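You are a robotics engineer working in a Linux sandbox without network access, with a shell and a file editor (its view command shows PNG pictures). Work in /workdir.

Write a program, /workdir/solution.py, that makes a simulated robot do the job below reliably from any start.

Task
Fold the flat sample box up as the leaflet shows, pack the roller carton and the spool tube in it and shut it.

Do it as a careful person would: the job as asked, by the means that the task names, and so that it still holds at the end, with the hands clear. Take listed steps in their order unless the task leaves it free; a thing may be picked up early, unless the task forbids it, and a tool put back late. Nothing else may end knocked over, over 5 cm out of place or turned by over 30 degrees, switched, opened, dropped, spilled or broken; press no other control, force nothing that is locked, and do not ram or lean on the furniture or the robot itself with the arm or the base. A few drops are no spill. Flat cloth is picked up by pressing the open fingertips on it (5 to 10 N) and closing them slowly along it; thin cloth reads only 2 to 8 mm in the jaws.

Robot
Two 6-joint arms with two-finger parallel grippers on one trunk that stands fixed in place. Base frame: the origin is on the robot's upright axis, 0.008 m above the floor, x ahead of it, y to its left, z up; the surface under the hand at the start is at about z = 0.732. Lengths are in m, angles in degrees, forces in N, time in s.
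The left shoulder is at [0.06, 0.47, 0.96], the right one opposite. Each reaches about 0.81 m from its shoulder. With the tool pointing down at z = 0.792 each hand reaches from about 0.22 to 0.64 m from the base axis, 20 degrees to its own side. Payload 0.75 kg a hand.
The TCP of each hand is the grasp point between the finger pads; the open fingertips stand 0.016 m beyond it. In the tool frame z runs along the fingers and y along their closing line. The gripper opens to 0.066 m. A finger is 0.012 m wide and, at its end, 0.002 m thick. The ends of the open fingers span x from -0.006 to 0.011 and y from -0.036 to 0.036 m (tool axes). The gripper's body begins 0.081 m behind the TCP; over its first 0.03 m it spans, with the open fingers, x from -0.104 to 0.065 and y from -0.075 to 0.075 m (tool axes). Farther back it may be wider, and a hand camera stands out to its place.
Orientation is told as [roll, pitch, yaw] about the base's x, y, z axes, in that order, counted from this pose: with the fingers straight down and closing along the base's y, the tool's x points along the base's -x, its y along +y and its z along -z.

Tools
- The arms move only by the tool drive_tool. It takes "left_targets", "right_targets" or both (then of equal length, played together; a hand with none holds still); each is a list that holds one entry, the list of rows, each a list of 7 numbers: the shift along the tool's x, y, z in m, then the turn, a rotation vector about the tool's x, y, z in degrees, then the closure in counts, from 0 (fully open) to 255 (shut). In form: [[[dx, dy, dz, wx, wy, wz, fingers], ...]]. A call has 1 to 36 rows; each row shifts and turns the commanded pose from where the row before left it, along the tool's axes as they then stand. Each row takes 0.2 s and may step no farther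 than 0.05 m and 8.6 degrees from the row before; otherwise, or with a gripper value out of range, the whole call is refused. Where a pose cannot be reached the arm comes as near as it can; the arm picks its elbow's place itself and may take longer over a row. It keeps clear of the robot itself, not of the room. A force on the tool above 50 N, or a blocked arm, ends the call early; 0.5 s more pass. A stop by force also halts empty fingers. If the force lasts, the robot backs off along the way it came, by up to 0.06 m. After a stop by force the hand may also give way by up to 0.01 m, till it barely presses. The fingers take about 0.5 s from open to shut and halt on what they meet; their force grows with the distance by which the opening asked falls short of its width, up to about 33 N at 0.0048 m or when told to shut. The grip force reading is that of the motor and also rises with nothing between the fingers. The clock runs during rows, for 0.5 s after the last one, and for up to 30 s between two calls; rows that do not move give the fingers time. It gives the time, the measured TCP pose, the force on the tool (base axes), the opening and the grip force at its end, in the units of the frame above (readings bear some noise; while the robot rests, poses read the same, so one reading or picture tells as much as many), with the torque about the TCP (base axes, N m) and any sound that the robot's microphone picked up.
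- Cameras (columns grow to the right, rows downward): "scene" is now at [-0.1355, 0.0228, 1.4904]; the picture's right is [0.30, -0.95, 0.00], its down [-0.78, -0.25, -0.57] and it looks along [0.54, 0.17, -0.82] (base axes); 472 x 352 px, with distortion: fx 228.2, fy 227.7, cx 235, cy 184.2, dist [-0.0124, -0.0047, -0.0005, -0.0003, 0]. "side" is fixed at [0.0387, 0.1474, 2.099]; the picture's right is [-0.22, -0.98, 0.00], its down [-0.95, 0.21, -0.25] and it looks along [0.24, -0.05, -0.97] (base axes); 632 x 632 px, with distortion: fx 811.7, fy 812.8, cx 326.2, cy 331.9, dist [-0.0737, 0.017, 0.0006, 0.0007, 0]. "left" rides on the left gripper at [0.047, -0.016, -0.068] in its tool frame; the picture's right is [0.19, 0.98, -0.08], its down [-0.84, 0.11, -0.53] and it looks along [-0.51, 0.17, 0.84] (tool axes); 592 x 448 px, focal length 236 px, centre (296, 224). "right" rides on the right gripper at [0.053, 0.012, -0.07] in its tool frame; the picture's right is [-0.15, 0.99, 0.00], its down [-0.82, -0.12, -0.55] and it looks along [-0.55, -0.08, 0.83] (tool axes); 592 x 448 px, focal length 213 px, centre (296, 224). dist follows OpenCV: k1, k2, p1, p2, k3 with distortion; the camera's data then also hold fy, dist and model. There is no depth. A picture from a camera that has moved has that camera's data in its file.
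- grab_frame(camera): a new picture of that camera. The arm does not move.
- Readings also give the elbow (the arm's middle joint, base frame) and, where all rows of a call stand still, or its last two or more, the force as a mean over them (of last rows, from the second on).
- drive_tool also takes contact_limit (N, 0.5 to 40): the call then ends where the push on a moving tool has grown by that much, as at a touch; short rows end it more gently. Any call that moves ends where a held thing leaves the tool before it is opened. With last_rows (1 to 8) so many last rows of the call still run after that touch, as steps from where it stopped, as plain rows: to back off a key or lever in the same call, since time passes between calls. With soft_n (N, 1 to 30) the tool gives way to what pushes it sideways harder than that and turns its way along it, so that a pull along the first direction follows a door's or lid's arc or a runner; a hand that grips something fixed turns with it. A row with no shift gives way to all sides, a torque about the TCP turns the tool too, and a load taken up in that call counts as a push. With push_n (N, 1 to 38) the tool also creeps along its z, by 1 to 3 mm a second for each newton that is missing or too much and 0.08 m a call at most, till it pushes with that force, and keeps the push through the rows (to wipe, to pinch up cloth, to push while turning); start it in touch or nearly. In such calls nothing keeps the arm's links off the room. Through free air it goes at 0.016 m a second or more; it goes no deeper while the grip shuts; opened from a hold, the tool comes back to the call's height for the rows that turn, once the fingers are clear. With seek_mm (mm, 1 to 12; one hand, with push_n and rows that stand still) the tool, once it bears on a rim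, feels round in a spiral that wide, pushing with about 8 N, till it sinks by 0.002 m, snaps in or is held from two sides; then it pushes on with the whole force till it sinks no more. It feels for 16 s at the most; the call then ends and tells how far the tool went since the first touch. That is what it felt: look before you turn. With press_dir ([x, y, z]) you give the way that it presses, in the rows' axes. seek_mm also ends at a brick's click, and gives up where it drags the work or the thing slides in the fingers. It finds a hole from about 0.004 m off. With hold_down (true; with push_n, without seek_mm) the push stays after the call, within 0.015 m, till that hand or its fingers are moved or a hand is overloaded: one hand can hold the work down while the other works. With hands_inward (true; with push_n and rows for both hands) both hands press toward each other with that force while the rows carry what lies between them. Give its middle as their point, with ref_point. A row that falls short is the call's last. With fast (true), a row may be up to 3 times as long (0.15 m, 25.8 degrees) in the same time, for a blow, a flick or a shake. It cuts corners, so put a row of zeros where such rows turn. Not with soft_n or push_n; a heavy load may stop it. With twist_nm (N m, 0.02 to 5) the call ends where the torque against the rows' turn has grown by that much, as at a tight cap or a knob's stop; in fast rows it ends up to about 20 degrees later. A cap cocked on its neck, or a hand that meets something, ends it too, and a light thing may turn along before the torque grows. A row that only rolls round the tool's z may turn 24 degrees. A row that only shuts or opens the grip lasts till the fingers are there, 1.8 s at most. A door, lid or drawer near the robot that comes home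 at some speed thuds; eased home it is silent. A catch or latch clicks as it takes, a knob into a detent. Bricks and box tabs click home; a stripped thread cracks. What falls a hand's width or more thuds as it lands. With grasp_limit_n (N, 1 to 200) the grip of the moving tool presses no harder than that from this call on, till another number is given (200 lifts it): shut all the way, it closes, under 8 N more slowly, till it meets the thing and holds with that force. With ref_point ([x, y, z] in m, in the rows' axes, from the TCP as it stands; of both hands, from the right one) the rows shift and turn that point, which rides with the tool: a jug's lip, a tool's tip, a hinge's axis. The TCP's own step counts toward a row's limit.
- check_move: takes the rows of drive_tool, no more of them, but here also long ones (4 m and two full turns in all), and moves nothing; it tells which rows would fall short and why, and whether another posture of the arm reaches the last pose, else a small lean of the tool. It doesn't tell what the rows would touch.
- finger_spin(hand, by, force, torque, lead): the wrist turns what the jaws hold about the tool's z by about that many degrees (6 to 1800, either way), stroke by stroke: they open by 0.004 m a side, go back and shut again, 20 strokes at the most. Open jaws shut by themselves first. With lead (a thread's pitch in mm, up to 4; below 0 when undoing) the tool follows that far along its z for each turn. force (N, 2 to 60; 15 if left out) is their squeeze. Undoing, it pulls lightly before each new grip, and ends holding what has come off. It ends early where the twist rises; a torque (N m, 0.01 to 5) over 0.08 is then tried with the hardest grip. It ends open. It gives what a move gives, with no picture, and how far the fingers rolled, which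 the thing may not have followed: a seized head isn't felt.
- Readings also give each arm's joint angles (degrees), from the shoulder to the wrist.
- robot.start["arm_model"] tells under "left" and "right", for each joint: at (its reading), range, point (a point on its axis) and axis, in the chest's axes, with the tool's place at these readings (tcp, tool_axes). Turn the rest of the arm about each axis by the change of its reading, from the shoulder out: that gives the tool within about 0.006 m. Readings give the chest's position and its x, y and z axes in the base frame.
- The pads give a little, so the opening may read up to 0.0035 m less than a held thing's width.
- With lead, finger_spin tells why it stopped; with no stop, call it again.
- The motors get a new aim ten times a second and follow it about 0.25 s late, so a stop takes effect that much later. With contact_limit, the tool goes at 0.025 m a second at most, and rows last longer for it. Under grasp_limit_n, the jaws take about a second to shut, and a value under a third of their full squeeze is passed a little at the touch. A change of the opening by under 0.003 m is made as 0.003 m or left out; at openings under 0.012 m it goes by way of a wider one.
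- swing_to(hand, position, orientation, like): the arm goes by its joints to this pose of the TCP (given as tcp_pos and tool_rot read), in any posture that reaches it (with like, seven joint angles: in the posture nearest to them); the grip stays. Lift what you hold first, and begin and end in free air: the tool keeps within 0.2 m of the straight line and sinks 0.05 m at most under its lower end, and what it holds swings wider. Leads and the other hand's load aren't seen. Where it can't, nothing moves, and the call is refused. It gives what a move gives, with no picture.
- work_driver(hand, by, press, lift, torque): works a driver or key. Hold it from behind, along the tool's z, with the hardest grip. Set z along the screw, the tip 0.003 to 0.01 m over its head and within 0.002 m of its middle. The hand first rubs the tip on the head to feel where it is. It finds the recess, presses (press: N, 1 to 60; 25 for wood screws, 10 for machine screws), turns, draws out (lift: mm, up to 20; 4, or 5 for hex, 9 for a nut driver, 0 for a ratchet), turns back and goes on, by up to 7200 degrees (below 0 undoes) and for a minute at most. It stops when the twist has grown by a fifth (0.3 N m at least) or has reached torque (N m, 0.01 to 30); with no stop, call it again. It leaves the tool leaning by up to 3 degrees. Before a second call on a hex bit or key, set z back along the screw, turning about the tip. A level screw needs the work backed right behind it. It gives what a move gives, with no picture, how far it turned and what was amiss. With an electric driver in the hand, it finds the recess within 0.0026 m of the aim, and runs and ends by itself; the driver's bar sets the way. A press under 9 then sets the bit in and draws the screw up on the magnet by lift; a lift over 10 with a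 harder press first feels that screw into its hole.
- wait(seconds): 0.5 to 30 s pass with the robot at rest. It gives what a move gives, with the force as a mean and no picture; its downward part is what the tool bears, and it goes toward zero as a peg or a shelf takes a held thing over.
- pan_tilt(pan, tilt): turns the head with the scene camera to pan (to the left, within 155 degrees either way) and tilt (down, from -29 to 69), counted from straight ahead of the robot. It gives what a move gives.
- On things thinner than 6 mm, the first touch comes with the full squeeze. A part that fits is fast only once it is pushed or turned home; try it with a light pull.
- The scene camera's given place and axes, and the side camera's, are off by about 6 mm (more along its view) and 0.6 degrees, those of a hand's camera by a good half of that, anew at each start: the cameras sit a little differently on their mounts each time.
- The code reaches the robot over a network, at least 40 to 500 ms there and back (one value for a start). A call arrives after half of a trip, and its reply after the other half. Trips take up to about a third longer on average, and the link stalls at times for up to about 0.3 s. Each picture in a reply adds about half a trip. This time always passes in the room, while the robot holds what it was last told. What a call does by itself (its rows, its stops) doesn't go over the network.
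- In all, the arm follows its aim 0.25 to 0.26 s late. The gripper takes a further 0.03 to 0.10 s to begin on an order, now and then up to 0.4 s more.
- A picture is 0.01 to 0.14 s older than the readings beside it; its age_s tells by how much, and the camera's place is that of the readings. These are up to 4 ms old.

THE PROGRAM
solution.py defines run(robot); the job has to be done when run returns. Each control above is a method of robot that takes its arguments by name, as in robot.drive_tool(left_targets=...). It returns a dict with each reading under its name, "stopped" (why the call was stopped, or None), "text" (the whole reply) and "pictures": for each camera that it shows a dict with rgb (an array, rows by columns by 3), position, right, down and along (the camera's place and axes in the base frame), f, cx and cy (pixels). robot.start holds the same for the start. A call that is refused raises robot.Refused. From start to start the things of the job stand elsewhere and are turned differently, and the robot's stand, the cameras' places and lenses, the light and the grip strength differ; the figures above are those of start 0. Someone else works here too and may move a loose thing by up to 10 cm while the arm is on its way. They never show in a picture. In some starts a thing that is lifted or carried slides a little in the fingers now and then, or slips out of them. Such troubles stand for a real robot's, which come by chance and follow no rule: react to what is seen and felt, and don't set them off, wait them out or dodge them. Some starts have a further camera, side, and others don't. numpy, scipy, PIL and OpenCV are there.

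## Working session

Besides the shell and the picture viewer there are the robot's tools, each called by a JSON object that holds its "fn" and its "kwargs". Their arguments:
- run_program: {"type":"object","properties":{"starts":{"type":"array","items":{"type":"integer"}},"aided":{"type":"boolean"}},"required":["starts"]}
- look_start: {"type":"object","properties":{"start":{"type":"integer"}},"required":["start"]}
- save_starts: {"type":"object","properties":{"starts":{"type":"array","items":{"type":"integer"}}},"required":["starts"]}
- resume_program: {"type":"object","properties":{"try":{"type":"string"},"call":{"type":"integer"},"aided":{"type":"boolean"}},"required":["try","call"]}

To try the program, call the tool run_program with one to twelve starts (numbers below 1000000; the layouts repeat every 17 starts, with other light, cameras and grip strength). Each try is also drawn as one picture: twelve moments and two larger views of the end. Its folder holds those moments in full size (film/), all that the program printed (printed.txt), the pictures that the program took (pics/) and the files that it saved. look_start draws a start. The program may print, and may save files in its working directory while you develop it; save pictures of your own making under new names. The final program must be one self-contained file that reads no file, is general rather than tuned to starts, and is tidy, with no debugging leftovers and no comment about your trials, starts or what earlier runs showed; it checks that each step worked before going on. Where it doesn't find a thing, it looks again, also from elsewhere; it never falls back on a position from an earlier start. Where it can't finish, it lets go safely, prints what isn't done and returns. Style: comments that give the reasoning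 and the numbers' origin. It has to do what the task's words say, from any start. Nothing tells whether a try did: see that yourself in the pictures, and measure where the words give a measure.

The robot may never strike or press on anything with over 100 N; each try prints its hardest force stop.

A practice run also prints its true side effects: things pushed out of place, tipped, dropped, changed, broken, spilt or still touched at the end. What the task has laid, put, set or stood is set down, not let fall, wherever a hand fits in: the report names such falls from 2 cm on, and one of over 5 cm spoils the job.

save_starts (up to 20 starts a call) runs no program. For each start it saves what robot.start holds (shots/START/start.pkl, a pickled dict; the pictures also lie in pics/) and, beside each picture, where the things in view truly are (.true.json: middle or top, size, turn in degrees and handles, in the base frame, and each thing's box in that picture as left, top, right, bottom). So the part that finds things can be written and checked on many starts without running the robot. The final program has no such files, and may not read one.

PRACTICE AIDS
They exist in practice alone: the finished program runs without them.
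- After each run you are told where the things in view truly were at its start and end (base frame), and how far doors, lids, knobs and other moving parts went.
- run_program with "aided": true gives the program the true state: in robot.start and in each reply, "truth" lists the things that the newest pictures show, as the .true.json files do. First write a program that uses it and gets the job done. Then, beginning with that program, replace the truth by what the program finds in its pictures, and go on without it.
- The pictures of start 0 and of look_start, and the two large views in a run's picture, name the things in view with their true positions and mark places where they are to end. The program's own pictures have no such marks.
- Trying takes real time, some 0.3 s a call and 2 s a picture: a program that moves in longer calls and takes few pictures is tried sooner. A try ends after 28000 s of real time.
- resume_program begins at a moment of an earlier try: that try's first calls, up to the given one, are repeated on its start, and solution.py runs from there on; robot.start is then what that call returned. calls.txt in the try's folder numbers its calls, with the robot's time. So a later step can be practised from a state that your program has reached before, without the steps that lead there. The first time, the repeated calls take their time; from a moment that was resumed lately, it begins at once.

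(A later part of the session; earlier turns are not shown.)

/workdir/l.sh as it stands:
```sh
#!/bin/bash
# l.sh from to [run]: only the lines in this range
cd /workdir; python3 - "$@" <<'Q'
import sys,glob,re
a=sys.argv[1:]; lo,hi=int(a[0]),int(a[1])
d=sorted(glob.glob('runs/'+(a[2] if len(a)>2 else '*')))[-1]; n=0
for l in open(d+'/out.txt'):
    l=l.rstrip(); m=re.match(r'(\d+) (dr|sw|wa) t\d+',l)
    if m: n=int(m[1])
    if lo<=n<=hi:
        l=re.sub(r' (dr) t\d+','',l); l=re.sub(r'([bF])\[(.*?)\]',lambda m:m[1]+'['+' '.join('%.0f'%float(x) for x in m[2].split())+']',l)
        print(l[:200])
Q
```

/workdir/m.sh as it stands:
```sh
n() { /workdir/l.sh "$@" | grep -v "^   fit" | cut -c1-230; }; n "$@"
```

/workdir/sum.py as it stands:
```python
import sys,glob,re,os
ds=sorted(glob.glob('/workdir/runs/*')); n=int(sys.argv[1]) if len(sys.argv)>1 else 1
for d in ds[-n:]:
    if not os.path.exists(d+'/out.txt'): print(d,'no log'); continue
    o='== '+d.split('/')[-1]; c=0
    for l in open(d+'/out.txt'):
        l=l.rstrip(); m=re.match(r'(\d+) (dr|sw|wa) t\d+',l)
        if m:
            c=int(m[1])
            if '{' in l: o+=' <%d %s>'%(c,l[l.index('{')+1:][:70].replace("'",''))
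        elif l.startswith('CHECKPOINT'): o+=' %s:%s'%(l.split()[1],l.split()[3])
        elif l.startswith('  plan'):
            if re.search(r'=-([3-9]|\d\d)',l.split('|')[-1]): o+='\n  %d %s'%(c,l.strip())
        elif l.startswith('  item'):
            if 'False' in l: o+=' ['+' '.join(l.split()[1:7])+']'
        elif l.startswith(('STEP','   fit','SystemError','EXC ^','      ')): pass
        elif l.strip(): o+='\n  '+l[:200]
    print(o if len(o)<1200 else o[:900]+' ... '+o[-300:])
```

```bash
cd /workdir && cat src/f_fold.py
```

```text
# ---------------------------------------------------------------- folding

SIDES = ((1, "+"), (-1, "-"))
FLIPS = (1, -1)          # the two ways round in which a hand can take the same hold
KEEPS = 0.58             # the share of a bend that a crease keeps, when it is held for some seconds
# How far ahead the box lies: the far side is in reach only when the box is near, and the hand
# clears the robot's deck at the near side only when the box is far.
NEAR, MIDWAY, FAR = 0.32, 0.355, 0.385
OVERBEND = 130           # a crease goes no farther than 135 degrees


def press(newtons):
    return (0, 0, -newtons)


def carried(pose, here, there):
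    """The pose of a hand that goes with the box from one place to another."""
    turn = rz(there[2] - here[2])
    return Pose([*there[:2], 0] + turn @ (pose.tip - [*here[:2], 0]), turn @ pose.axes, pose.opening, turn @ pose.push)


class Folder(Surveyor):
    """The leaflet's steps. Each goes by the crease angles as last seen, so it can be tried again."""

    def __init__(self, robot):
        super().__init__(robot)
        self.aside, self.slips = 0.0, 0

    def require(self, **least):
        for crease, degrees in least.items():
            if self.est.angle(crease) < degrees:
                raise Stuck(f"the {crease} stays at {self.est.angle(crease):.0f} degrees")

    def rolled(self):
        return self.est.angle("top") + self.est.angle("inner")

    def shape(self, place=None, **degrees):
        """The panels' frames as they are, but for these creases and, if given, the box's place."""
        angles = {**self.est.angles(), **{c: a * DEG for c, a in degrees.items()}}
        x, y, yaw = self.place() if place is None else place
        return folded(angles, np.array([x, y, self.bench() + CARD / 2]), rz(yaw))

    def raised_sides(self):
        """Those that are steep enough for a finger to get under them."""
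        return [side for side in ("side+", "side-") if self.est.angle(side) > 27]

    def station(self, x):
        """Where the box is worked on: between the shoulders, this far ahead."""
        return np.array([x, self.aside, 0])

    def choose_station(self):
        """Square before the robot, or as little aside as keeps the blank 20 mm off the leaflet."""
        def room(aside):
            return min(from_solid(self.obstacles["leaflet"], placed(EDGE_POINT, (FAR, aside, 0), self.bench())).min(), 0.02)
        self.aside = max(np.arange(-8, 9) * 0.005, key=lambda aside: room(aside) - abs(aside) / 4)

    def pinch(self, hand, pose):
        self.move(0.05, rest=4, grasp_limit_n=HARD, **{hand: [pose, pose.but(opening=SHUT)]})
        if not 0.8 * MM < self.est.opening[hand] < CARD + 3 * MM:
            raise Stuck("the fingers have missed the card")

    def slide(self, hand, place):
        """Takes the box, which this hand has by a side, to (x, y, yaw). That side is lifted a
        little, as the soft arm would trail far behind if it pressed the card on the bench."""
        here, pose = self.place(), self.aim(hand).but()
        if not np.allclose(place, here):
            way = [carried(pose, here, at).but(2 * MM * EZ) for at in np.linspace(here, place, 5)]
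            self.move(0.06, rest=1, **{hand: way + [carried(pose, here, place)]})
            self.est.x[self.est.at["place"]] = place
            self.est.loosen_box()

    def tipped(self, pose, y, degrees, place=None):
        """The pose of a hand that goes with the box as that tips about a line across it at y (mm)."""
        R, t = self.shape(place)["bottom"]
        turn, pivot = rot(degrees * DEG * R[:, 0]), t + y * MM * R[:, 1]
        return Pose(pivot + turn @ (pose.tip - pivot), turn @ pose.axes, pose.opening)

    def bring(self, place, slack=1.0):
        """Fetches the box to (x, y, yaw) by a side, as nearly as there is room for."""
        for wider in (1, 2, 3):
            if (abs(wrap(place - self.place())) < max(slack, wider) * np.array([0.008, 0.011, 3 * DEG])).all():
                return
            for hand in HANDS:
                if self.aim(hand).push.any():
                    self.withdraw(hand, 0.07)
            angles = {side: self.est.angle(side) for side in self.raised_sides()}
            try:
                hand, _, goal = self.take_side(angles, HANDS, place)
            except Cramped:
                return
            self.slide(hand, goal)
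            self.withdraw(hand, opening=0.04)
            for side, angle in angles.items():
                self.est.expect(side, angle, 3)
            self.inspect(hand)

    def best_place(self, x, options, path_of, touched, dislike=None, trouble=0.0, **holds):
        """Where, near the station x, a step has the most room, and so has a hand that holds the
        box at the pose given for it. The box may stay where it is if that adds less risk than
        the trouble of moving it."""
        here, least = self.place(), 1e9

        def ease(place, start=self.station(x)):
            nonlocal least
            self.est.x[self.est.at["place"]] = place
            card = card_points(self.est.frames())
            gaps = [from_solid(planes, card).min() for planes in self.obstacles.values()]
            gaps.append(0.035 - self.off_bench(card[CARD_PANEL == 0]).max())
            cost = 3 * np.linalg.norm((place - start) * [1, 1, 0.25]) + np.exp(-np.array(gaps) / (6 * MM)).sum()
            cost += sum(self.risk(hand, [(carried(pose, here, place), self.est.frames())], NAMES) for hand, pose in holds.items())
            cost += self.safest(options, path_of, touched, (), dislike, least + trouble + 0.01 - cost)[1]
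            least = min(least, cost)
            return -cost
        steps = np.array([0.012, 0.012, 4 * DEG])
        place, best = climb(ease, self.station(x), steps, 1)
        if best < -1:
            # Between the deck and the leaflet, the best place may lie beyond worse ones.
            around = self.station(x) + np.array(list(itertools.product((-4, -2, 0, 2), (-2.5, 0, 2.5), (-2.5, 0, 2.5)))) * steps
            place, best = climb(ease, max([place, *around], key=ease), steps, 1)
        return here if ease(here, here) > best - trouble else place

    def arrange(self, what, x, options, path_of, touched, dislike=None):
        """Chooses a way of doing a step, after moving the box if that is worth it."""
        options = list(options)
        if self.raised_sides() and self.safest(options, path_of, touched, (), dislike, 0.5)[0] is None:
            self.bring(self.best_place(x, options, path_of, touched, dislike, trouble=0.4))
        return self.choose(what, options, path_of, touched, (), dislike)

    def bear_down(self, hand, pose, newtons):
        self.move(0.05, **{hand: [pose.but(5 * MM * EZ)] + [pose.but(push=press(k * newtons)) for k in (0, 0.3, 0.6, 1)]})

    def lever(self, x, sides):
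        """One stroke at a side that lies too flat for a finger to get under it. One finger pins
        the bottom 12 mm from the crease, the other squeezes the side's cut edge, and the hand
        tilts inward, so no net force shoves the light blank."""
        def span(side):
            return (12 + 48 * math.cos(self.est.angle(side) * DEG)) * MM

        def pose(side, flip, along, lean, tilt, width, height=0, inset=12):
            _, at, out, _ = PANELS[side]
            hinge = np.cross(out, EZ)
            axes = rot(tilt * DEG * hinge) @ rot(lean * DEG * out) @ aimed(-EZ, flip * out)
            height += 1.5 + 5 * abs(math.sin(lean * DEG))
            return on_panel(self.est.frames()["bottom"], at / MM - inset * out + along * hinge + height * EZ, axes, width, -flip)

        def path(_, top, side, *hold):
            return [(pose(side, *hold, tilt, OPEN if tilt < 0 else span(side) - 2 * MM),
                     self.shape(**{side: self.est.angle(side) + max(tilt, 0)})) for tilt in (-3, top / 2, top)]

        def dislike(hand, top, side, flip, along, lean):
            return ((40 - top) / 20 + abs(along) / 500 + abs(lean) / (40 if self.est.angle(side) < 8 else 200)
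                    + 0.2 * (hand != self.busy))
        # Tilted by over 40 degrees, the sharp fingertip would dig into the card.
        hand, top, *hold = self.arrange(
            "lever up a side", x, itertools.product(HANDS, (40, 32), sides, FLIPS, (-50, -25, 0, 25, 50), (0, -10, 10, -20, 20)),
            path, ("bottom", *sides), dislike)
        angle, width = self.est.angle(hold[0]), span(hold[0])
        self.take_turn(hand)
        self.travel(hand, pose(*hold, -3.5, OPEN, 18 + 48 * math.sin(angle * DEG), 14))
        self.look(hand)
        # The pinning finger slides while the jaws close, so it presses hard only after that.
        self.bear_down(hand, pose(*hold, -3.5, OPEN, 0, 14), 10)
        self.move(0.05, rest=2, **{hand: pose(*hold, -3.5, width + MM, 0, 13).but(push=press(10))})
        self.move(0.05, rest=3, **{hand: [pose(*hold, -2, width + MM, 0, 13).but(push=press(n)) for n in (25, 40)]})
        # The edge is lifted by friction, so a stiff crease needs a hard squeeze, and the pin must
        # stand that. The arm gives more in some postures than in others, hence the force reading.
        grip, pin = ((15, 32), (21, 37), (26, 40), (11, 30))[self.slips % 4]

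        def stroke(tilt, newtons):
            return pose(*hold, tilt, width - (1.5 + 0.1 * tilt) * MM).but(
                opening=width - 16 * MM, push=press(40 + (newtons - bearing) / 0.7))
        bearing = np.clip(self.force[hand][2], 13, 33)
        self.move(0.05, grasp_limit_n=grip, **{hand: [stroke(tilt, pin) for tilt in [-2.5] * 7 + list(range(0, 21, 4))]})
        # From here on the press adds to the squeeze, and would pull the pin along.
        self.move(0.05, rest=12, grasp_limit_n=0.7 * grip, **{hand: [stroke(tilt, 44 - 0.7 * tilt) for tilt in range(24, top + 1, 4)]})
        # If the jaws have closed as far as they were told, they have slipped off the flat side.
        reached = angle + (14 if angle < 15 and self.est.opening[hand] < width - 13 * MM else top - 5)
        self.move(0.05, **{hand: stroke(20, 0).but(push=press(14))})
        self.move(0.05, grasp_limit_n=HARD,
                  **{hand: [pose(*hold, 15, opening, height) for opening, height in ((width - 4 * MM, 3), (OPEN, 6))]})
        self.withdraw(hand)
        self.est.expect(hold[0], max(KEEPS * reached, angle), 8)
        self.inspect(hand, 0)
        self.slips += self.est.angle(hold[0]) < angle + 5

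    def on_side(self, side, flip, along, lean, angle=90, opening=SHUT, place=None):
        """A pinch deep down a side; once the back is up, at its rim, above what may lie in the box."""
        _, at, out, _ = PANELS[side]
        height = 38 if self.est.angle("back") > 25 else 16
        return on_panel(self.shape(place, **{side: angle})[side], at / MM + height * out + along * EY,
                        rz(lean * DEG) @ aimed(-out, flip * EZ), opening)

    def take_side(self, sides, hands, goal, bend=90, partners=(), places=(-40, -20, 0, 20, 40), tip=(0, 0), **later):
        """Squeezes a half-raised side upright between the fingers, in a way that leaves room to
        bend it on, to slide the box to the goal, and to tip it or to set later crease angles there. Gives
        the hand, its pose for any angle of the side, and how far it can take the box."""
        def astride(side, *hold):
            outward = 0.024 * math.cos(self.est.angle(side) * DEG)
            return pose(side, *hold, 90, 0.024 + 1.8 * outward).but(
                self.est.box_pose()[1] @ PANELS[side][2] * outward - 0.6 * outward * EZ)

        def path(_, share, side, *hold):
            there = here + share * miss
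            stops = [(here, 90), (here, bend), ((here + there) / 2, 90), (there, 90)]
            return ([(astride(side, *hold), self.shape())]
                    + [(pose(side, *hold, angle, CARD, at), self.shape(at, **{side: angle})) for at, angle in stops]
                    + [(self.tipped(pose(side, *hold, 90, CARD, there), *tip, there), self.shape(there, **{side: 90}, **later))])

        def dislike(hand, share, side, flip, along, lean):
            return 1.5 * (1 - share) + abs(along) / 300 + abs(lean) / 300 + 0.2 * (hand != self.busy)
        pose, here, miss = self.on_side, self.place(), wrap(goal - self.place())
        hand, share, *hold = self.choose(
            "take a side", itertools.product(hands, (1, 0.6, 0.3), sides, FLIPS, places, (0, -10, 10, -20, 20, -30, 30, -45, 45)),
            path, ("bottom", *sides), partners, dislike)
        self.take_turn(hand)
        self.travel(hand, astride(*hold).but((self.bench() + 0.073 - pose(*hold).tip[2]) * EZ))
        self.look(hand)
        self.move(0.05, **{hand: astride(*hold)})
        self.move(0.025, rest=3, **{hand: pose(*hold, 90)})
        self.est.expect(hold[0], 88, 6)
        if not 0.8 * MM < self.est.opening[hand] < 10 * MM:
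            raise Stuck("the fingers have missed a side")
        return hand, functools.partial(pose, *hold), here + share * miss

    def raise_side(self, to_do):
        """Levers up a side, whichever has more room, until it can be pinched and overbent. The
        first is done where the blank lies; from then on it is a handle to move the blank by."""
        for _ in range(8):
            low = [side for side in ("side+", "side-") if self.est.angle(side) < 62]
            if len(low) < to_do:
                return
            side = max(low, key=self.est.angle)
            x, next_x = (NEAR, FAR) if side == "side+" else (FAR, NEAR)
            if side not in self.raised_sides():
                self.lever(x, [s for s in low if s == side or self.est.angle(side) < 8])
                continue
            hand, pose, goal = self.take_side([side], HANDS, self.station(next_x if len(low) > 1 else MIDWAY), OVERBEND)
            self.move(0.05, **{hand: [pose(110), pose(OVERBEND)]})
            self.call("wait", seconds=7)
            self.move(0.05, **{hand: [pose(110), pose(90)]})
            self.slide(hand, goal)
            self.est.expect(side, KEEPS * OVERBEND, 8)
            self.withdraw(hand, opening=0.045)
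            self.inspect(hand)
        raise Stuck("a side does not stay up")

    def holding_down(self, hand, places, work, x=0):
        """How to stand both open fingertips on the flat card, at one of these places along it,
        clear of the other hand's work. Gives a function for that pose."""
        def pose(y, yaw, lean):
            return on_panel(self.est.frames()["bottom"], (x, y, 1.5 + 5 * abs(math.sin(lean * DEG))),
                            rz(yaw * DEG) @ ry(lean * DEG) @ DOWN, 0.04)
        flat = [n for n in NAMES if all(frames[n][0][2, 2] > 0.98 for _, frames in work)]
        work = [work[0], work[len(work) // 2], work[-1]]
        _, *hold = self.choose(
            "hold the box down", itertools.product([hand], places, range(0, 360, 15), (0, -15, 15, -25, 25, -35, 35)),
            lambda _, *hold: [(pose(*hold), frames) for _, frames in work], flat, [p for p, _ in work],
< truncated lines 260-319 >
...elf.bring(self.station(MIDWAY), 3)
        for s, tag in SIDES:
            grips = [(s * 116, way * 105, (s > 0) * 180 + s * way * slant) for slant in (-10, 0, 15, 30)]
            stands = [{}, {"side" + tag: (85, 85)}, {"side" + tag: (95, 88)}]
            if self.est.angle(end + " ear" + tag) < KEEPS * OVERBEND - 18:
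                self.bend(hand, end + " ear" + tag, grips, OVERBEND, stands, MIDWAY, places, 12)
        self.withdraw(other(hand))

    def hold_far_side(self, options, work, touched, dislike, last, tip=(0, 0)):
        """The right hand takes the box to where the left one's work has room, and keeps clear of
        that work's last pose. Gives its pose for any angle of the side."""
        place = functools.partial(self.best_place, FAR, options, work, touched, dislike, 0.2)
        _, hold, _ = self.take_side(["side+"], ["right"], place(right=self.on_side("side+", -1, -20, -30)), 90, [last], (-40, -20), tip)
        self.slide("right", place(right=self.aim("right")))
        return hold

    def raise_front(self):
        """The right hand tips the blank by its far side, so that one finger of the left hand gets
        under the inner wall's edge. That finger walks the whole front up, close to the held side."""
        edge, tip = PANELS["inner"][3][:, 1].max() / MM - 2, (-160, 6)

        def shape(wall, roll, tilt):
            return self.shape(front=wall, top=0.6 * roll, inner=0.4 * roll)

        def pose(flip, x, heading, wall, roll, tilt):
            R, t = folded({"front": wall * DEG, "top": 0.6 * roll * DEG, "inner": 0.4 * roll * DEG})["inner"]
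            # Until the panel is steeper than the finger, its edge rides on the finger's face.
            # The tip stays 6 mm over the bench, on which it would jam.
            slope = max(wall + roll, 90 - tilt) * DEG
            rim = R @ [x, edge, -1.5] + t / MM
            point = rim - min(27, (rim[2] - 4.5) / math.sin(slope)) * rx(slope) @ EY
            axes = rz(heading * DEG) @ rx(-tilt * DEG) @ aimed(-EZ, flip * EY)
            # Of the roll's two creases, the one that gives first stays the softer one. That must be
            # the lower one, so the finger pushes near it and drags the wall straight.
            push = R @ ([0, np.interp(roll, (25, 50), (0, 7)), 11] if wall > 90 else [0, min(wall / 15 - 3, 0), min(wall / 8, 3)])
            frame = self.est.frames()["bottom"]
            return on_panel(frame, point, axes, 0.056 if wall < 15 else 0.036, flip).but(push=frame[0] @ push)

        def stages():
            wall, roll = max(self.est.angle("front"), 9), max(self.rolled(), 8)
            later = [(20, 12, 45), (35, 15, 45), (50, 15, 45), (65, 15, 40), (80, 15, 35), (90, 20, 30),
                     (92, 35, 30), (92, 50, 28), (92, 70, 25)]
            return [(wall, roll, 45)] + [(w, max(r, roll), tilt) for w, r, tilt in later if w > wall]

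        def work(_, *grip):
            return [(pose(*grip, *s), shape(*s)) for s in stages()[:1] + stages()[::-3][::-1]]

        def dislike(_, flip, x, heading):
            return (60 - x) / 50 + abs(heading) / 100
        options = list(itertools.product(["left"], FLIPS, (60, 45, 30), (0, -20, 20)))
        touched = ("bottom", "front", "top", "inner", "front ear+", "front ear-")
        hold = self.hold_far_side(options, work, touched, dislike, pose(1, 60, 0, *stages()[-1]), tip)
        _, *grip = self.choose("raise the front wall", options, work, touched, [self.aim("right")], dislike)
        outward = self.est.box_pose()[1][:, 1]
        self.travel("left", pose(*grip, *stages()[0]).but(0.035 * outward + 0.02 * EZ))
        self.look(*HANDS)
        first, *path = [pose(*grip, *s) for s in stages()]
        self.move(0.04, left=first.but(0.035 * outward), right=self.tipped(hold(90), tip[0], tip[1] * (self.est.angle("front") < 9)))
        self.move(0.03, left=first.but())
        self.move(0.03, left=first, right=[hold(92), hold(92).but(push=press(25))])
        for crease, angle in (("front", 50), ("top", 20), ("inner", 6)):
            self.est.expect(crease, angle, 8)
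        self.move(0.05, rest=10, left=path, right=[hold(92).but(push=press(25) - [0.5, 0.5, 0] * p.push) for p in path])
        self.move(0.06, left=[p.but() for p in path[::-1][:7]], right=hold(90).but(push=press(10)))
        self.withdraw("left")
        self.withdraw("right", 0.06, 0.04)
        self.est.expect("side+", KEEPS * OVERBEND, 3)
        self.take_turn("left")
        self.inspect("left", 40)
        self.require(front=30)

    def raise_back(self):
        """The left hand tips the box forward, so that the right one can take the flap by its
        faces. A push would fold the lid's crease, the weaker one. So the flap is pulled up and
        over, and bent back a little: both keep the lid straight."""
        def shape(back, lid, flap):
            return self.shape(back=back, lid=lid, flap=flap)

        def pose(flip, slant, x, back, lid, flap, pull=0):
            frames = shape(back, lid, flap)
            return on_panel(frames["flap"], (x, -280, 0), aimed(rz(slant * DEG) @ EY, flip * EZ),
                            SHUT).but(push=-pull * frames["lid"][0][:, 1])

        def astride(*grip):
            """Where the flap is once the box is tipped. The lid then sags by 3 degrees."""
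            back, lid, flap = map(self.est.angle, ("back", "lid", "flap"))
            return self.tipped(pose(*grip, back + tip[1] / 6, lid, flap), *tip).but(opening=0.06)
        # The flap has to be 0.1 m high for the hand's rail to clear the bench.
        tip = (74, min(self.est.angle("back") * 0.6 + self.est.angle("lid") * 0.45 - 18, 0))
        rise = [(21, 8, -10, 6), (28, 10, -13, 12), (42, 10, -14, 11), (60, 10, -14, 9), (75, 10, -14, 8), (92, 16, -14, 9)]
        fall = [(80, 8, 0, 2), (68, 5, 0, 0), (56, 3, 0, 0)]

        def work(_, *grip):
            return [(p, shape(*rise[0][:3])) for p in (astride(*grip).back(0.045), astride(*grip))] + [
                (pose(*grip, *s), shape(*s[:3])) for s in rise]

        def dislike(_, flip, slant, x):
            return abs(slant) / 200 + abs(x) / 100
        options, touched = list(itertools.product(["right"], FLIPS, (0, -10, -20, -30), (0, -20, -40))), ("lid", "flap")
        goal = self.best_place(FAR, options, work, touched, dislike, 0.1, left=self.on_side("side-", -1, 0, 0))
        _, hold, goal = self.take_side(["side-"], ["left"], goal, places=(0, 20), tip=tip)
        self.slide("left", goal)
        _, *grip = self.choose("raise the back", options, work, touched, (), dislike)
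        down = self.holding_down("left", (-10, 10), work("right", *grip), 0.75 * grip[2])
        self.travel("right", astride(*grip).back(0.045))
        self.look(*HANDS)
        self.move(0.04, rest=2, left=[self.tipped(hold(90), tip[0], k * tip[1]) for k in (0.5, 1)])
        self.move(0.04, right=astride(*grip))
        self.pinch("right", astride(*grip).but(opening=0.02))
        self.withdraw("left", 0.07, 0.03)
        self.travel("left", down().back(0.1))
        rise = [s for s in rise if s[0] > self.est.angle("back")] or rise[-1:]
        self.move(0.06, left=down().back(0.035))
        self.move(0.04, left=down().but(5 * MM * EZ), right=pose(*grip, *rise[0][:3]))
        self.bear_down("left", down(), 33)
        for crease, angle in (("back", 46), ("lid", 6), ("flap", 0)):
            self.est.expect(crease, angle, 8)
        path = [pose(*grip, *s) for s in rise]
        self.move(0.05, right=path, left=[down().but(push=press(33) - [0.5, 0.5, 0] * p.push) for p in path])
        for _, tag in SIDES:
            self.est.expect("back ear" + tag, 85, 4)
        self.call("wait", seconds=20)
        self.move(0.06, right=[pose(*grip, *s) for s in fall], left=down().but(push=press(30)))
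        self.withdraw("right", opening=0.03)
        self.take_turn("right")
        self.inspect("right", -100)
        self.require(back=25)

    def bend_wing(self, s, degrees, stands):
        grips = [(s * 106, y, 90 + s * slant) for slant in (25, 35, 45, 60) for y in (-228, -205)]
        self.bend("right", "wing+" if s > 0 else "wing-", grips, degrees, stands, FAR, (10, 25), 28)

    def fold_wings(self):
        """Wings and flap are bent only a little past square: their spring holds the lid shut."""
        for s, tag in SIDES:
            if self.est.angle("wing" + tag) < KEEPS * 103 - 18:
                self.bend_wing(s, 103, [{}, {"back": (None, 55)}])
        if self.est.angle("flap") < KEEPS * 93 - 18:
            self.bend("right", "flap", [(1.1 * slant, -280, 90 + slant) for slant in (0, -20, -30, -40, -50)], 93,
                      [{"back": (None, a), "lid": (None, 0)} for a in (50, 45, 40, 35, 30)], FAR, (10, 25), 28)
        self.withdraw("left", 0.08)
        self.bring(np.array([FAR, 0, -5 * DEG]), 2.5)
        self.press_front()

    def on_inner_wall(self, wall, roll, axes, opening, finger, x=0):
        """One fingertip on the outside of the inner wall, 8 mm short of its tab's edge, with the
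        front wall at one angle and the two creases above it at another, taken together."""
        R, t = folded({"front": wall * DEG, "top": roll * DEG / 2, "inner": roll * DEG / 2})["inner"]
        point = R @ [x, 170, -1.5] + t / MM
        push = R[:, 2] * (1.5 + roll / 20) if roll <= 90 else (0, (roll - 90) / 25, -8)
        frame = self.est.frames()["bottom"]
        return on_panel(frame, point, axes, opening, finger).but(push=frame[0] @ push)

    def roll_front(self):
        """While a side leans outward, its ear sticks up and jams the inner wall. So the right
        hand holds the far side upright, and the left one's spare finger pushes the near side in."""
        hand, x = "left", -47

        def pose(flip, wall, roll, heading, dip, lean, opening):
            """One finger on the inner wall; the other lies toward this heading, and dips."""
            closing = rz(heading * DEG) @ ry(dip * DEG) @ EX
            along = rot(lean * DEG * closing) @ rz(heading * DEG) @ ry(dip * DEG) @ -EZ
            if opening is None:
                opening = (86 + x) / math.cos(dip * DEG) * MM
            return self.on_inner_wall(wall, roll, aimed(along, flip * closing), opening, -flip, x)

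        def stages():
            """Up to where the inner wall lies level, 10 mm over the ears; there the side is pushed
            in. Then down, and round till the spare finger stands outside the front wall."""
            wall, roll = self.est.angle("front"), min(self.rolled(), 120)
            later = [((wall + 88) / 2, (roll + 60) / 2, 180, 18, 18, OPEN), (88, 60, 180, 25, 15, OPEN),
                     (88, 72, 180, 25, 10, OPEN), (88, 86, 180, 29, 10, OPEN), (88, 86, 180, 29, 10, None),
                     (88, 103, 180, 20, 5, None), (88, 120, 180, 10, 0, None), (88, 135, 180, 3, 0, None),
                     (88, 135, 180, 0, 0, OPEN), (88, 135, 150, -4, 0, OPEN), (88, 135, 120, -8, 0, OPEN),
                     (88, 135, 90, -12, 0, OPEN), (90, 135, 90, -12, 0, 0.047), (90, 150, 90, -12, 0, 0.039)]
            return [(max(wall - 22, 18), roll - 8, 180, 8, 15, OPEN)] + [(w + r - max(r, roll), max(r, roll), *rest) for w, r, *rest in later]

        def work(_, flip):
            return [(pose(flip, *s), self.shape(front=s[0], top=s[1] / 2, inner=s[1] / 2)) for s in stages()[::2]]
        options = list(itertools.product([hand], FLIPS))
        touched = ("bottom", "front", "top", "inner", "front ear+", "front ear-", "side-")
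        hold = self.hold_far_side(options, work, touched, None, pose(1, *stages()[-1]))
        self.move(0.05, right=hold(89).but(push=press(14)))
        self.est.expect("front", self.est.angle("front") - 4, 6)      # the far ear has come down on it
        _, flip = self.choose("roll the front wall", options, work, touched, [self.aim("right")])
        self.travel(hand, pose(flip, *stages()[0]).back(0.025))
        self.look("right", hand)
        path = [pose(flip, *s) for s in stages()]
        for crease, angle in (("front", 50), ("top", 55), ("inner", max(self.est.angle("inner"), 22))):
            self.est.expect(crease, angle, 8)
        self.move(0.04, rest=2, left=path[:5])
        # Too high, the spare finger would pass over the side; too low, the ears would stay caught.
        level = [p.but(np.clip(-self.lag(hand)[2], -0.008, 0.005) * EZ, push=p.push) for p in path[4:6]]
        self.move(0.04, rest=7, left=level[:1] * 2 + level[1:])
        self.move(0.04, rest=2, left=path[6:])
        if self.lag(hand)[2] > 0.014:
            raise Stuck("an ear is in the way of the inner wall")
        self.est.expect("inner", 50, 8)
        # The hand leans, so that the squeeze lifts the inner wall's tabs over the bottom to their
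        # slots. Each squeeze softens the crease that resists this.
        home = pose(flip, 90, 180, 90, -12, 0, 0.017)
        self.sounds.clear()
        for _ in range(4):
            self.move(0.02, rest=12, grasp_limit_n=HARD, left=home.but(0.012 * EZ, SHUT))
            self.move(0.02, right=hold(91).but(push=press(14)))
            for grip, newtons in ((12, 15), (12, 30), (12, 45), (8, 40), (5, 25)):
                self.move(0.02, rest=3, grasp_limit_n=grip, left=home.but(0.005 * EZ, SHUT, press(newtons)))
                if "".join(self.sounds).count("click") > 1:
                    break
            if "click" in "".join(self.sounds):
                self.set_locked()
                break
            self.move(0.02, rest=4, grasp_limit_n=HARD, left=[home.but(0.008 * EZ, 0.03), pose(flip, 90, 158, 90, -12, 0, 0.033)])
        self.withdraw(hand, 0.07, 0.03)
        self.withdraw("right", 0.06, 0.03)
        self.take_turn(hand)
        self.inspect(hand, 30)
        self.require(front=80)

    def set_locked(self):
        self.locked = ("front", "top", "inner", "side+", "side-", "front ear+", "front ear-")
        for crease in self.locked:
            self.est.expect(crease, 89.5, 2)

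    def lock_front(self):
        if self.est.angle("front") < 36:
            self.raise_front()
        if self.est.angle("front") < 80:
            self.bring(self.station(MIDWAY), 4)
            self.roll_front()
        self.press_front()

    def press_front(self):
        """Presses on the rolled wall's top, so that the tabs are fully home."""
        def pose(_, flip, lean):
            return on_panel(self.est.frames()["bottom"], (0, 70.8, 50), rx(lean * DEG) @ aimed(-EZ, flip * EX), 0.05)
        self.take_turn("left")
        way = self.choose("press the front wall", itertools.product(["left"], FLIPS, (0, -10)),
                          lambda *way: [(pose(*way), self.shape())], NAMES, dislike=lambda _, flip, lean: -lean / 50)
        self.travel("left", pose(*way).but(0.03 * EZ))
        self.look("left")
        self.move(0.03, rest=10, left=[pose(*way).but(push=press(newtons)) for newtons in (0, 15, 35)])
        self.withdraw("left")
        self.set_locked()
```

```bash
cd /workdir && python3 sum.py 50 && ./m.sh 375 404 050_start10
```

```text
== 035_start9 1:18 2:43 <73 stopped: stopped in row 22 (right hand): the held thing left the to> 3:103
  MISHAP 190 a side does not stay up @ second_side>raise_side 4:250 5:278 6:306 7:335
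  MISHAP 363 the front stays at 65 degrees @ lock_front>roll_front>require <372 heard: click, click}> 8:374
  MISHAP 393 the fingers have missed the card @ raise_back>pinch
  MISHAP 410 the fingers have missed the card @ raise_back>pinch
== 036_start0
== 037_start0
== 038_start3
== 039_start0
  grip 5
  grip 11
  grip 18
== 040_start0
  grip 4 40
  grip 11 65
== 041_start3
  tilt 20 50
  tilt 30 35
  tilt 30 50
  tilt 38 22
  tilt 38 35
  tilt 46 12
  tilt 46 22
  STUCK
== 042_start0 1:18 2:19 3:109 4:175 5:203 <226 left hand out of reach, approached as far as the arm can: "row 1 (ro> 6:231 <233 stopped: stopped in row 27 (left hand): the force on the tool passe>
  MISHAP 233 stopped in row 27 (left hand): the force on the tool passed its limit at 71 N (the readings are from after the stop); the commanded pose is now the me @ raise_front>lever>travel>drive 7:281
  MISHAP 318 the front stays at 26 degrees @ lock_front>roll_front>require
  MISHAP 358 the front stays at 27 degrees @ lock_front>roll_front>require
  MISHAP 399 the front stays at 28 degrees @ lock_front>roll_front>require
== 042_start2 1:18 2:43 3:123 4:200 5:229 6:257 7:300
  MISHAP 325 the front stays at 48 degrees @ lock_front>roll_front>require
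  MISHAP 365 the front stays at 48 degrees @ lock_front>roll_front>require
  MISHAP 405 the front stays at 48 degrees @ lock_front>roll_front>require
  MISHAP 445 the front stays at 47 degrees @ lock_front>roll_front>require
== 042_start3 1:18 2:47 3:115 4:176 5:205 6:233 7:263 <281 heard: click, click}> 8:293
  MISHAP 331 the box cannot be made out @ raise_back>inspect
  MISHAP 347 the box is not where it was @ raise_back>look
  MISHAP 377 the box cannot be made out @ raise_back>inspect
  MISHAP 407 the box cannot be made out @ raise_back>inspect
== 042_start5 1:18 2:31 3:111 4:163 5:191 6:219
  MISHAP 273 the front stays at 24 degrees @ raise_front>require
  MISHAP 344 the front stays at 11 degrees @ raise_front>require 7:412
  MISHAP 423 the box is not where it was @ lock_front>roll_front>look
  MISHAP 465 the front stays at 8 degrees @ lock_front>roll_front>require
== 042_start7 1:18 2:31 3:103
  133 plan take a side left 1 side- 1 0 0 | deck=-10 3s 4:176 5:205 6:233 7:266 <294 heard: click, click}> 8:296 <341 stopped: stopped in row 7 (right hand): the force on the tool passe>
  MISHAP 341 stopped in row 7 (right hand): the force on the tool passed its limit at 56 N (the readings are from after the stop); the commanded pose is now the me @ raise_back>move>drive
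  403 plan move the right hand right 0 0 | bench=-5 0s
  MISHAP 409 the fingers have missed the card @ raise_back>pinch
  469 plan move the right hand right 0 0 | bench=-10 0s
  MISHAP 475 the fingers have missed the card @ raise_back>pinch
  528 plan raise the back right 1 0 | bench=-4 0s
  535 plan move the right hand right 0 0 | bench=-10 0s
  MISHAP 541 the fingers have missed the card @ raise_back>pinch
== 042_start9 1:18 2:43 3:123 4:175 5:203 6:231 7:274 <290 heard: click, click}> 8:304
  MISHAP 363 the box cannot be made out @ raise_back>inspect 9:391 10:448 [451 rolle left False 0.82 0.18] [455 rolle left False 0.85 0.15] [459 rolle left False 0.82 0.19] [463 rolle left False 0.85 0.16]
  MISHAP 465 the roller carton is not where it was @ pack>carry [470 rolle left False 0.76 0.46] [474 rolle left False 0.81 0.21] [478 rolle left False 0.80 0.21] [482 rolle left False 0.79 0.43]
  MISHAP 484 the roller carton is not where it was @ pack>carry [491 rolle left False 0.79 0.40] [495 rolle left False 0.76 0.23] [499 rolle left False 0.72 0.27] [503 rolle left False 0.73 0.49]
  MISHAP 505 the roller carton is not where it was @ pack>carry
== 043_start0 1:18 2:43 3:122 4:200 5:228 6:256 7:276
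  MISHAP 301 the front stays at 53 degrees @ lock_front>roll_front>require <333 stopped: stopped in row 3 (left hand): the force on the tool passed>
  MISHAP 333 stopped in row 3 (left hand): the force on the tool passed its limit at 55 N (the readings are from after the stop); the commanded pose is now the mea @ lock_front>roll_front>move>drive
== 043_start2 1:18 2:43 3:113
  MISHAP 155 the fingers have missed a side @ second_side>raise_side>take_side
  MISHAP 167 the box cannot be made out @ inspect
== 043_start3 1:18 2:43 3:110 4:163 5:191 6:219 7:239 <256 heard: click, click}> 8:269 9:295 10:350 11:366 12:381
  MISHAP 398 the box is not where it was @ shut>tuck_wings>look
  MISHAP 417 the box is not where it was @ shut>tuck_wings>look
== 043_start5 1:18 2:31 3:114 4:170 5:199 6:227 7:247
  MISHAP 273 the front stays at 51 degrees @ lock_front>roll_front>require <305 heard: click, click}> 8:318 9:344 <393 right hand out of reach, approached as far as the arm can: row 8 (r>
  MISHAP 393 row 8 (row 8: joint 5 at its end (1 is at the shoulder); short by 0.01 m and 0.0 degrees) @ fold_wings>bend>withdraw>move>drive
== 043_start7 1:18 2:31 3:120
  141 plan take a side left 1 side- 1 0 0 | deck=-11 3s 4:196 5:224 6:252 7:272
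  MISHAP 297 the front stays at 52 degrees @ lock_front>roll_front>require <328 heard: click, click}> 8:342 9:368
  MISHAP 421 the box cannot be made out @ fold_wings>bend>inspect
== 043_start9 1:18 2:43 3:126 4:182 5:211 6:239 7:259
  MISHAP 284 the front stays at 51 degrees @ lock_front>roll_front>require <315 heard: click, click}> 8:329 9:355 10:415 11:431 12:446
  MISHAP 468 the box is not where it was @ shut>tuck_flap>look
== 044_start0 1:18 2:43 3:135 4:213 5:241 6:269 7:289
  MISHAP 342 the front stays at 22 degrees @ lock_front>roll_front>require
  MISHAP 364 there is no room to roll the front wall @ lock_front>roll_front>choose
== 044_start2 1:18
  MISHAP 25 stopped in row 4 (left hand): the held thing left the tool; the commanded pose is now the measured one @ make_room>set_aside>carry>move>drive <26 stopped: "stopped in row 5 (left hand): the force on the tool change> 2:59 3:141 4:230 5:258 6:286 7:306 <323 heard: click, click}> 8:338 9:365 10:404 11:420 12:435
  MISHAP 456 the box is not where it was @ shut>tuck_flap>look
== 044_start3 1:18 2:51 3:121 4:176 5:205 6:233 7:253 <271 heard: click, click}> <275 stopped: stopped in row 2 (left hand): the force on the tool passed>
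  MISHAP 275 stopped in row 2 (left hand): the force on the tool passed its limit at 50 N (the readings are from after the stop); the commanded pose is now the mea @ lock_front>roll_front>withdraw>move> 8:290 9:316 10:365 <374 left hand out of reach, approached as far as the arm can: row 25 (r>
  MISHAP 374 row 25 (row 25: joint 6 at its end (1 is at the shoulder); short by 0.009 m and 5.0 degrees) @ pack>carry>move>drive
== 044_start5 1:18 2:31 3:114 4:168 5:196 6:225 7:246 <263 heard: click, click}> 8:278
  283 plan raise the back right 1 -20 | wrist=10 leaflet=-24 0s
  MISHAP 283 there is no room to raise the back @ raise_back>choose
  294 plan raise the back right 1 -20 | wrist=8 leaflet=-5 0s
  294 plan move the right hand right 0 0 | leaflet=-5 0s 9:315 10:365 11:381
  MISHAP 404 stopped in row 4 (right hand): the held thing left the tool; the commanded pose is now the measured one @ pack>carry>move>drive
== 044_start7 1:18 2:31 3:120
  150 plan take a side left 1 side- 1 0 0 | deck=-11 3s 4:194 5:223 6:251 7:271 <288 heard: click, click}> 8:303 9:329 10:383 11:399 12:414
  MISHAP 450 the lid stays at 83 degrees @ shut>require 13:474
  DONE 1
== 044_start9 1:18 2:43 3:124 4:180 5:209 6:237 7:257 <275 heard: click, click}> 8:290 9:316 10:371 11:387 12:402
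  MISHAP 437 the lid stays at 83 degrees @ shut>require 13:461
  DONE 1
== 045_start0 1:18 2:43 3:124 4:188 5:216 6:244 7:264 <282 heard: click, click}> 8:293 9:319 10:372 11:388 12:403 13:441
  DONE 0
== 045_start1 [17 rolle scene False 0.00 0.00] 1:20 2:45 3:114 4:185 5:213 6:241 7:261 <279 heard: click, click}> 8:290 9:316 10:369 [392 rolle right False 0.33 0.94] [398 rolle left False 0.44 0.11]
  MISHAP 400 the roller carton is not where it was @ pack>carry
  408 plan carry the roller carton right (1, -15, -12, 0) 0 3.142 | card=-3 0s [412 rolle right False 0.44 0.01]
  MISHAP 421 the roller carton is not where it was @ pack>carry
  MISHAP 440 the roller carton is not where it was @ pack>carry
== 045_start2 1:18 [20 spool right False 0.57 0.44] 2:48 3:131 4:208 5:236 6:264 7:284 <302 heard: click, click}> 8:313 9:339 10:394 11:409
  423 plan carry the spool tube right (1, -37, -12, -22) 0 0 | reach=8 roller carton=3 card=-5 0s
  MISHAP 443 there is no room to carry the spool tube @ pack>set_aside>carry>choose 12:482 13:519
  DONE 1
== 045_start3 1:18 2:49 3:119 4:171 5:199 6:227 7:247 <265 heard: click, click}> 8:276 9:302 10:357 [361 rolle left False 0.72 0.40] 11:378 12:409 13:457
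  DONE 0
== 045_start4 1:18
  MISHAP 25 stopped in row 5 (left hand): the held thing left the tool; the commanded pose is now the measured one @ make_room>set_aside>carry>move>drive 2:58 3:126 4:193 5:221 6:249 7:269 <287 heard: click, click}> 8:298 <315 stopped: stopped in row 24 (left hand): the force on the tool passe>
  MISHAP 315 stopped in row 24 (left hand): the force on the tool passed its limit at 51 N (the readings are from after the stop); the commanded pose is now the me @ raise_back>move>drive 9:350 10:395 11:439 12:456 13:493
  DONE 2
== 045_start5 1:18 2:31 3:114 4:170 5:199 6:228 7:249 <268 heard: click, click}> 8:279
  284 plan raise the back right 1 -20 | wrist=8 leaflet=-9 0s
  MISHAP 284 there is no room to raise the back @ raise_back>choose
  295 plan raise the back right 1 -20 | wrist=8 leaflet=-7 0s
  MISHAP 295 there is no room to raise the back @ raise_back>choose
  306 plan raise the back right 1 -20 | wrist=8 leaflet=-6 0s
  MISHAP 306 there is no room to raise the back @ raise_back>choose
== 046_start1 1:18 2:43 3:112 4:183 5:211 6:239 7:259 <276 heard: click, click}> 8:287 9:313 10:366 11:381 12:396 13:435
  DONE 0
== 046_start10 1:19 2:44 3:127
  157 plan take a side left 1 side- 1 40 0 | deck=-9 4s 4:214 5:243 6:271 7:291 <308 heard: click, click}> 8:319 9:345 10:399 11:414 12:429
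  MISHAP 445 a wing sits on a side @ shut>tuck_wings
  455 plan take a side left 1 side- -1 20 20 | wrist=-2 deck=6 card=-14 0s
  MISHAP 457 there is no room to take a side @ shut>tuck_wings>take_side>choose
  461 plan take a side left 1 side- -1 20 20 | wrist=-2 deck=6 card=-14 0s
  MISHAP 463 there is no room to take a side @ shut>tuck_wings>take_side>choose
== 046_start11 1:18
  MISHAP 36 the roller carton is not in the fingers @ make_room>set_aside>carry
  MISHAP 50 the roller carton is not in the fingers @ make_room>set_aside>carry
  57 plan carry the roller carton right (-1, -45, -12, -22) 41 0 | reach=-41 wrist=11 bench=13 card=8 1s
  MISHAP 58 there is no room to carry the roller carton @ make_room>set_aside>carry>choose
== 046_start12 1:18
  MISHAP 37 stopped in row 5 (left hand): the held thing left the tool; the commanded pose is now the measured one @ make_room>set_aside>carry>move>drive <38 stopped: "stopped in row 5 (left hand): the force on the tool change> 2:59 3:124 4:197 5:226 6:254 7:274 <291 heard: click, click}> 8:302 9:328 10:387 11:402 12:417 13:456
  DONE 1
== 046_start13 1:18 2:31
  MISHAP 161 a side does not stay up @ first_side>raise_side
  MISHAP 297 a side does not stay up @ first_side>raise_side 3:394
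  MISHAP 512 a side does not stay up @ second_side>raise_side
== 046_start16 1:18 2:43 3:109 4:164 5:193 6:221 7:241 <259 heard: click, click}> 8:270 9:296 10:342 11:357 12:372 13:416
  DONE 0
== 046_start5 1:18 2:31 3:125 4:179 5:217 6:246 7:266 <272 right hand out of reach, approached as far as the arm can: row 13 (>
  MISHAP 272 row 13 (row 13: joint 2 at its end (1 is at the shoulder); short by 0.007 m and 0.0 degrees) @ lock_front>roll_front>slide>move>drive <295 right hand out of reach, approached as far as the arm can: row 9 (r>
  MISHAP 295 row 9 (row 9: joint 2 at its end (1 is at the shoulder); short by 0.007 m and 0.0 degrees) @ lock_front>roll_front>slide>move>drive <321 right hand out of reach, approached as far as the arm can: row 9 (r>
  MISHAP 321 row 9 (row 9: joint 2 at its end (1 is at the shoulder); short by 0.008 m and 0.0 degrees) @ lock_front>roll_front>slide>move>drive
== 046_start6 1:18 2:43 3:110 4:181 5:214 6:242 7:262 <279 heard: click, click}> 8:290 9:316 10:370 11:385 12:401 13:447
  DONE 0
== 046_start8 1:18 2:43 3:112 4:167 5:195 6:223 7:243 <260 heard: click, click}> 8:271 9:297 10:357 11:372 12:393 13:431
  DONE 0
== 047_start13
== 048_start13
  VARIANT 18 -2 1
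  VARIANT 25 -2 1.3
== 050_start10 1:19 2:44 3:112 4:168 5:197 6:225 7:245 <263 heard: click, click}> 8:274 9:300 10:345 11:360 12:375
  MISHAP 403 a wing sits on a side @ shut>tuck_wings
  MISHAP 438 a wing sits on a side @ shut>tuck_wings
  MISHAP 467 the fingers have missed the card @ shut>bend_wing>bend>pinch
== 050_start11 1:18
  29 plan carry the roller carton right (1, -45, -10, -22) 42 0 | reach=-47 wrist=9 3s 2:55 3:122
  161 plan take a side left 0.3 side- 1 40 -20 | reach=12 deck=-13 card=6 3s
  MISHAP 163 there is no room to take a side @ second_side>raise_side>take_side>choose
  180 plan take a side left 0.3 side- 1 40 -20 | reach=12 deck=-13 card=6 3s
  MISHAP 182 there is no room to take a side @ second_side>raise_side>take_side>choose
  199 plan take a side left 0.3 side- 1 40 -20 | reach=12 deck=-13 card=6 3s
  MISHAP 201 there is no room to take a side @ second_side>raise_side>take_side>choose
== 050_start13 1:18 2:31
  MISHAP 161 a side does not stay up @ first_side>raise_side 3:219 <239 stopped: stopped in row 9 (right hand): the force on the tool passe>
  MISHAP 239 stopped in row 9 (right hand): the force on the tool passed its limit at 52 N (the readings are from after the stop); the commanded pose is now the me @ second_side>raise_side>lever>move>dr <266 stopped: stopped in row 9 (right hand): the force on the tool passe>
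  MISHAP 266 stopped in row 9 (right hand): the force on the tool passed its limit at 52 N (the readings are from after the stop); the commanded pose is now the me @ second_side>raise_side>lever>move>dr
== 050_start19 1:18
  MISHAP 30 stopped in row 11 (left hand): the held thing left the tool; the commanded pose is now the measured one @ make_room>set_aside>carry>move>drive
  MISHAP 46 stopped in row 6 (left hand): the held thing left the tool; the commanded pose is now the measured one @ make_room>set_aside>carry>move>drive 2:77 3:148 4:220 5:249 6:277 7:297 <327 heard: click, click}> 8:341 9:368 10:412 11:427 12:444 13:484
  DONE 2
== 050_start24 1:18 2:31 3:105
  126 plan take a side left 0.3 side- -1 20 -20 | deck=-8 3s 4:170 5:199 <222 left hand out of reach, approached as far as the arm can: "row 1 (ro> 6:229 7:250 <268 heard: click, click}> 8:279 <296 stopped: stopped in row 30 (left hand): the force on the tool passe>
  MISHAP 296 stopped in row 30 (left hand): the force on the tool passed its limit at 50 N (the readings are from after the stop); the commanded pose is now the me @ raise_back>move>drive 9:332 <383 heard: click, click}> 10:385 11:400 12:415
  MISHAP 435 a wing sits on a side @ shut>tuck_wings <509 heard: click, click}> 13:560
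  DONE 2
== 050_start26 1:18 2:43 3:112 4:181 5:215 6:243 7:263 <282 heard: click, click}> 8:293 <310 stopped: stopped in row 30 (left hand): the force on the tool passe>
  MISHAP 310 stopped in row 30 (left hand): the force on the tool passed its limit at 50 N (the readings are from after the stop); the commanded pose is now the me @ raise_back>move>drive 9:345 10:390 11:405 12:420
  MISHAP 449 a wing sits on a side @ shut>tuck_wings 13:572
  DONE 2
== 050_start31 1:18 2:19 3:87 4:142 5:171 6:199 7:219 <237 heard: click, click}> 8:248 9:274 10:328 11:343 12:358 13:405
  DONE 0
== 050_start5 1:18 2:31 3:101 4:155 5:183 6:211 7:232 <249 heard: click, click}> 8:260 9:286 10:348 <357 stopped: stopped in row 5 (right hand): the arm was blocked (hand o>
  MISHAP 357 stopped in row 5 (right hand): the arm was blocked (hand on something outside); the commanded pose is now the measured one @ pack>carry>move>drive
  MISHAP 376 stopped in row 8 (right hand): the held thing left the tool; the commanded pose is now the measured one @ pack>carry>move>drive 11:402 12:418 13:466
  DONE 2
375 wa t1025
CHECKPOINT 12 050_start10 375 t1025
STEP 12 shut the lid
  plan take a side left 1 side- 1 0 0 |  0s
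376 L b[-87 -3 73] e[-0.1 0.0 1.8] F[0 -1 2] w24.0
378 L b[-88 -2 38] e[-1.6 1.9 0.1] F[-1 2 0] w24.0
379 L b[-88 -2 38] e[-1.5 1.6 -0.0] F[-2 3 2] w1.9
380 L b[-132 39 38] e[2.7 1.5 -0.2] F[1 1 10] w1.8 box [359 -9 740] -18 t0
381 L b[-87 -2 88] e[-0.3 1.8 -0.4] F[1 0 -2] w39.8
382 L b[-63 -7 243] e[0.8 1.7 -0.1] F[3 -4 1] w65.8
  plan take a side left 1 side- -1 20 -45 | card=5 0s
385 L b[-104 6 91] e[0.0 1.7 0.3] F[1 -0 1] w32.8
386 L b[-88 24 72] e[-1.0 1.8 0.6] F[1 -1 1] w23.8
388 L b[-88 23 37] e[-1.0 0.8 1.7] F[-1 -1 1] w23.8
389 L b[-86 24 36] e[0.0 1.4 0.9] F[0 1 6] w1.8
390 L b[-88 24 36] e[0.9 2.4 0.9] F[-1 1 3] w1.8
391 L b[-86 25 36] e[1.0 2.5 0.7] F[0 1 15] w1.8
  plan raise the lid right 1 55 |  0s
392 R b[79 -188 123] e[-2.0 -1.7 -0.0] F[-2 -1 2] w65.8
395 R b[74 -0 106] e[0.3 -2.8 -1.1] F[-2 -6 4] w65.9  be+=90 be-=90 flap=33 lid=44
396 R b[75 -0 106] e[0.4 -2.5 -1.1] F[-2 -6 3] w65.9
397 R b[72 -38 132] e[-2.8 0.3 -1.1] F[2 2 -1] w65.9  flap=40 lid=31
398 L b[-89 74 86] e[-0.4 1.6 0.6] F[3 -2 -3] w23.8  back=80
  plan reach the near wing left -1 15 |  0s
399 L b[-124 35 202] e[-1.6 2.4 1.1] F[-3 3 -2] w63.8
400 L b[-86 -48 176] e[-1.6 1.0 1.5] F[-3 5 -0] w63.8
403 L b[-47 21 93] e[7.8 8.8 2.5] F[-0 -0 2] w58.2 R b[35 14 86] e[-17.8 0.5 -2.9] F[-2 -3 2] w56.3 box [414 82 740] -4 t0 back=76
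MISHAP 403 a wing sits on a side @ shut>tuck_wings
404 L b[-93 10 148] e[-2.1 3.9 -1.9] F[0 0 -3] w65.9 box [414 93 740] -4 t0 back=70 lid=27
```

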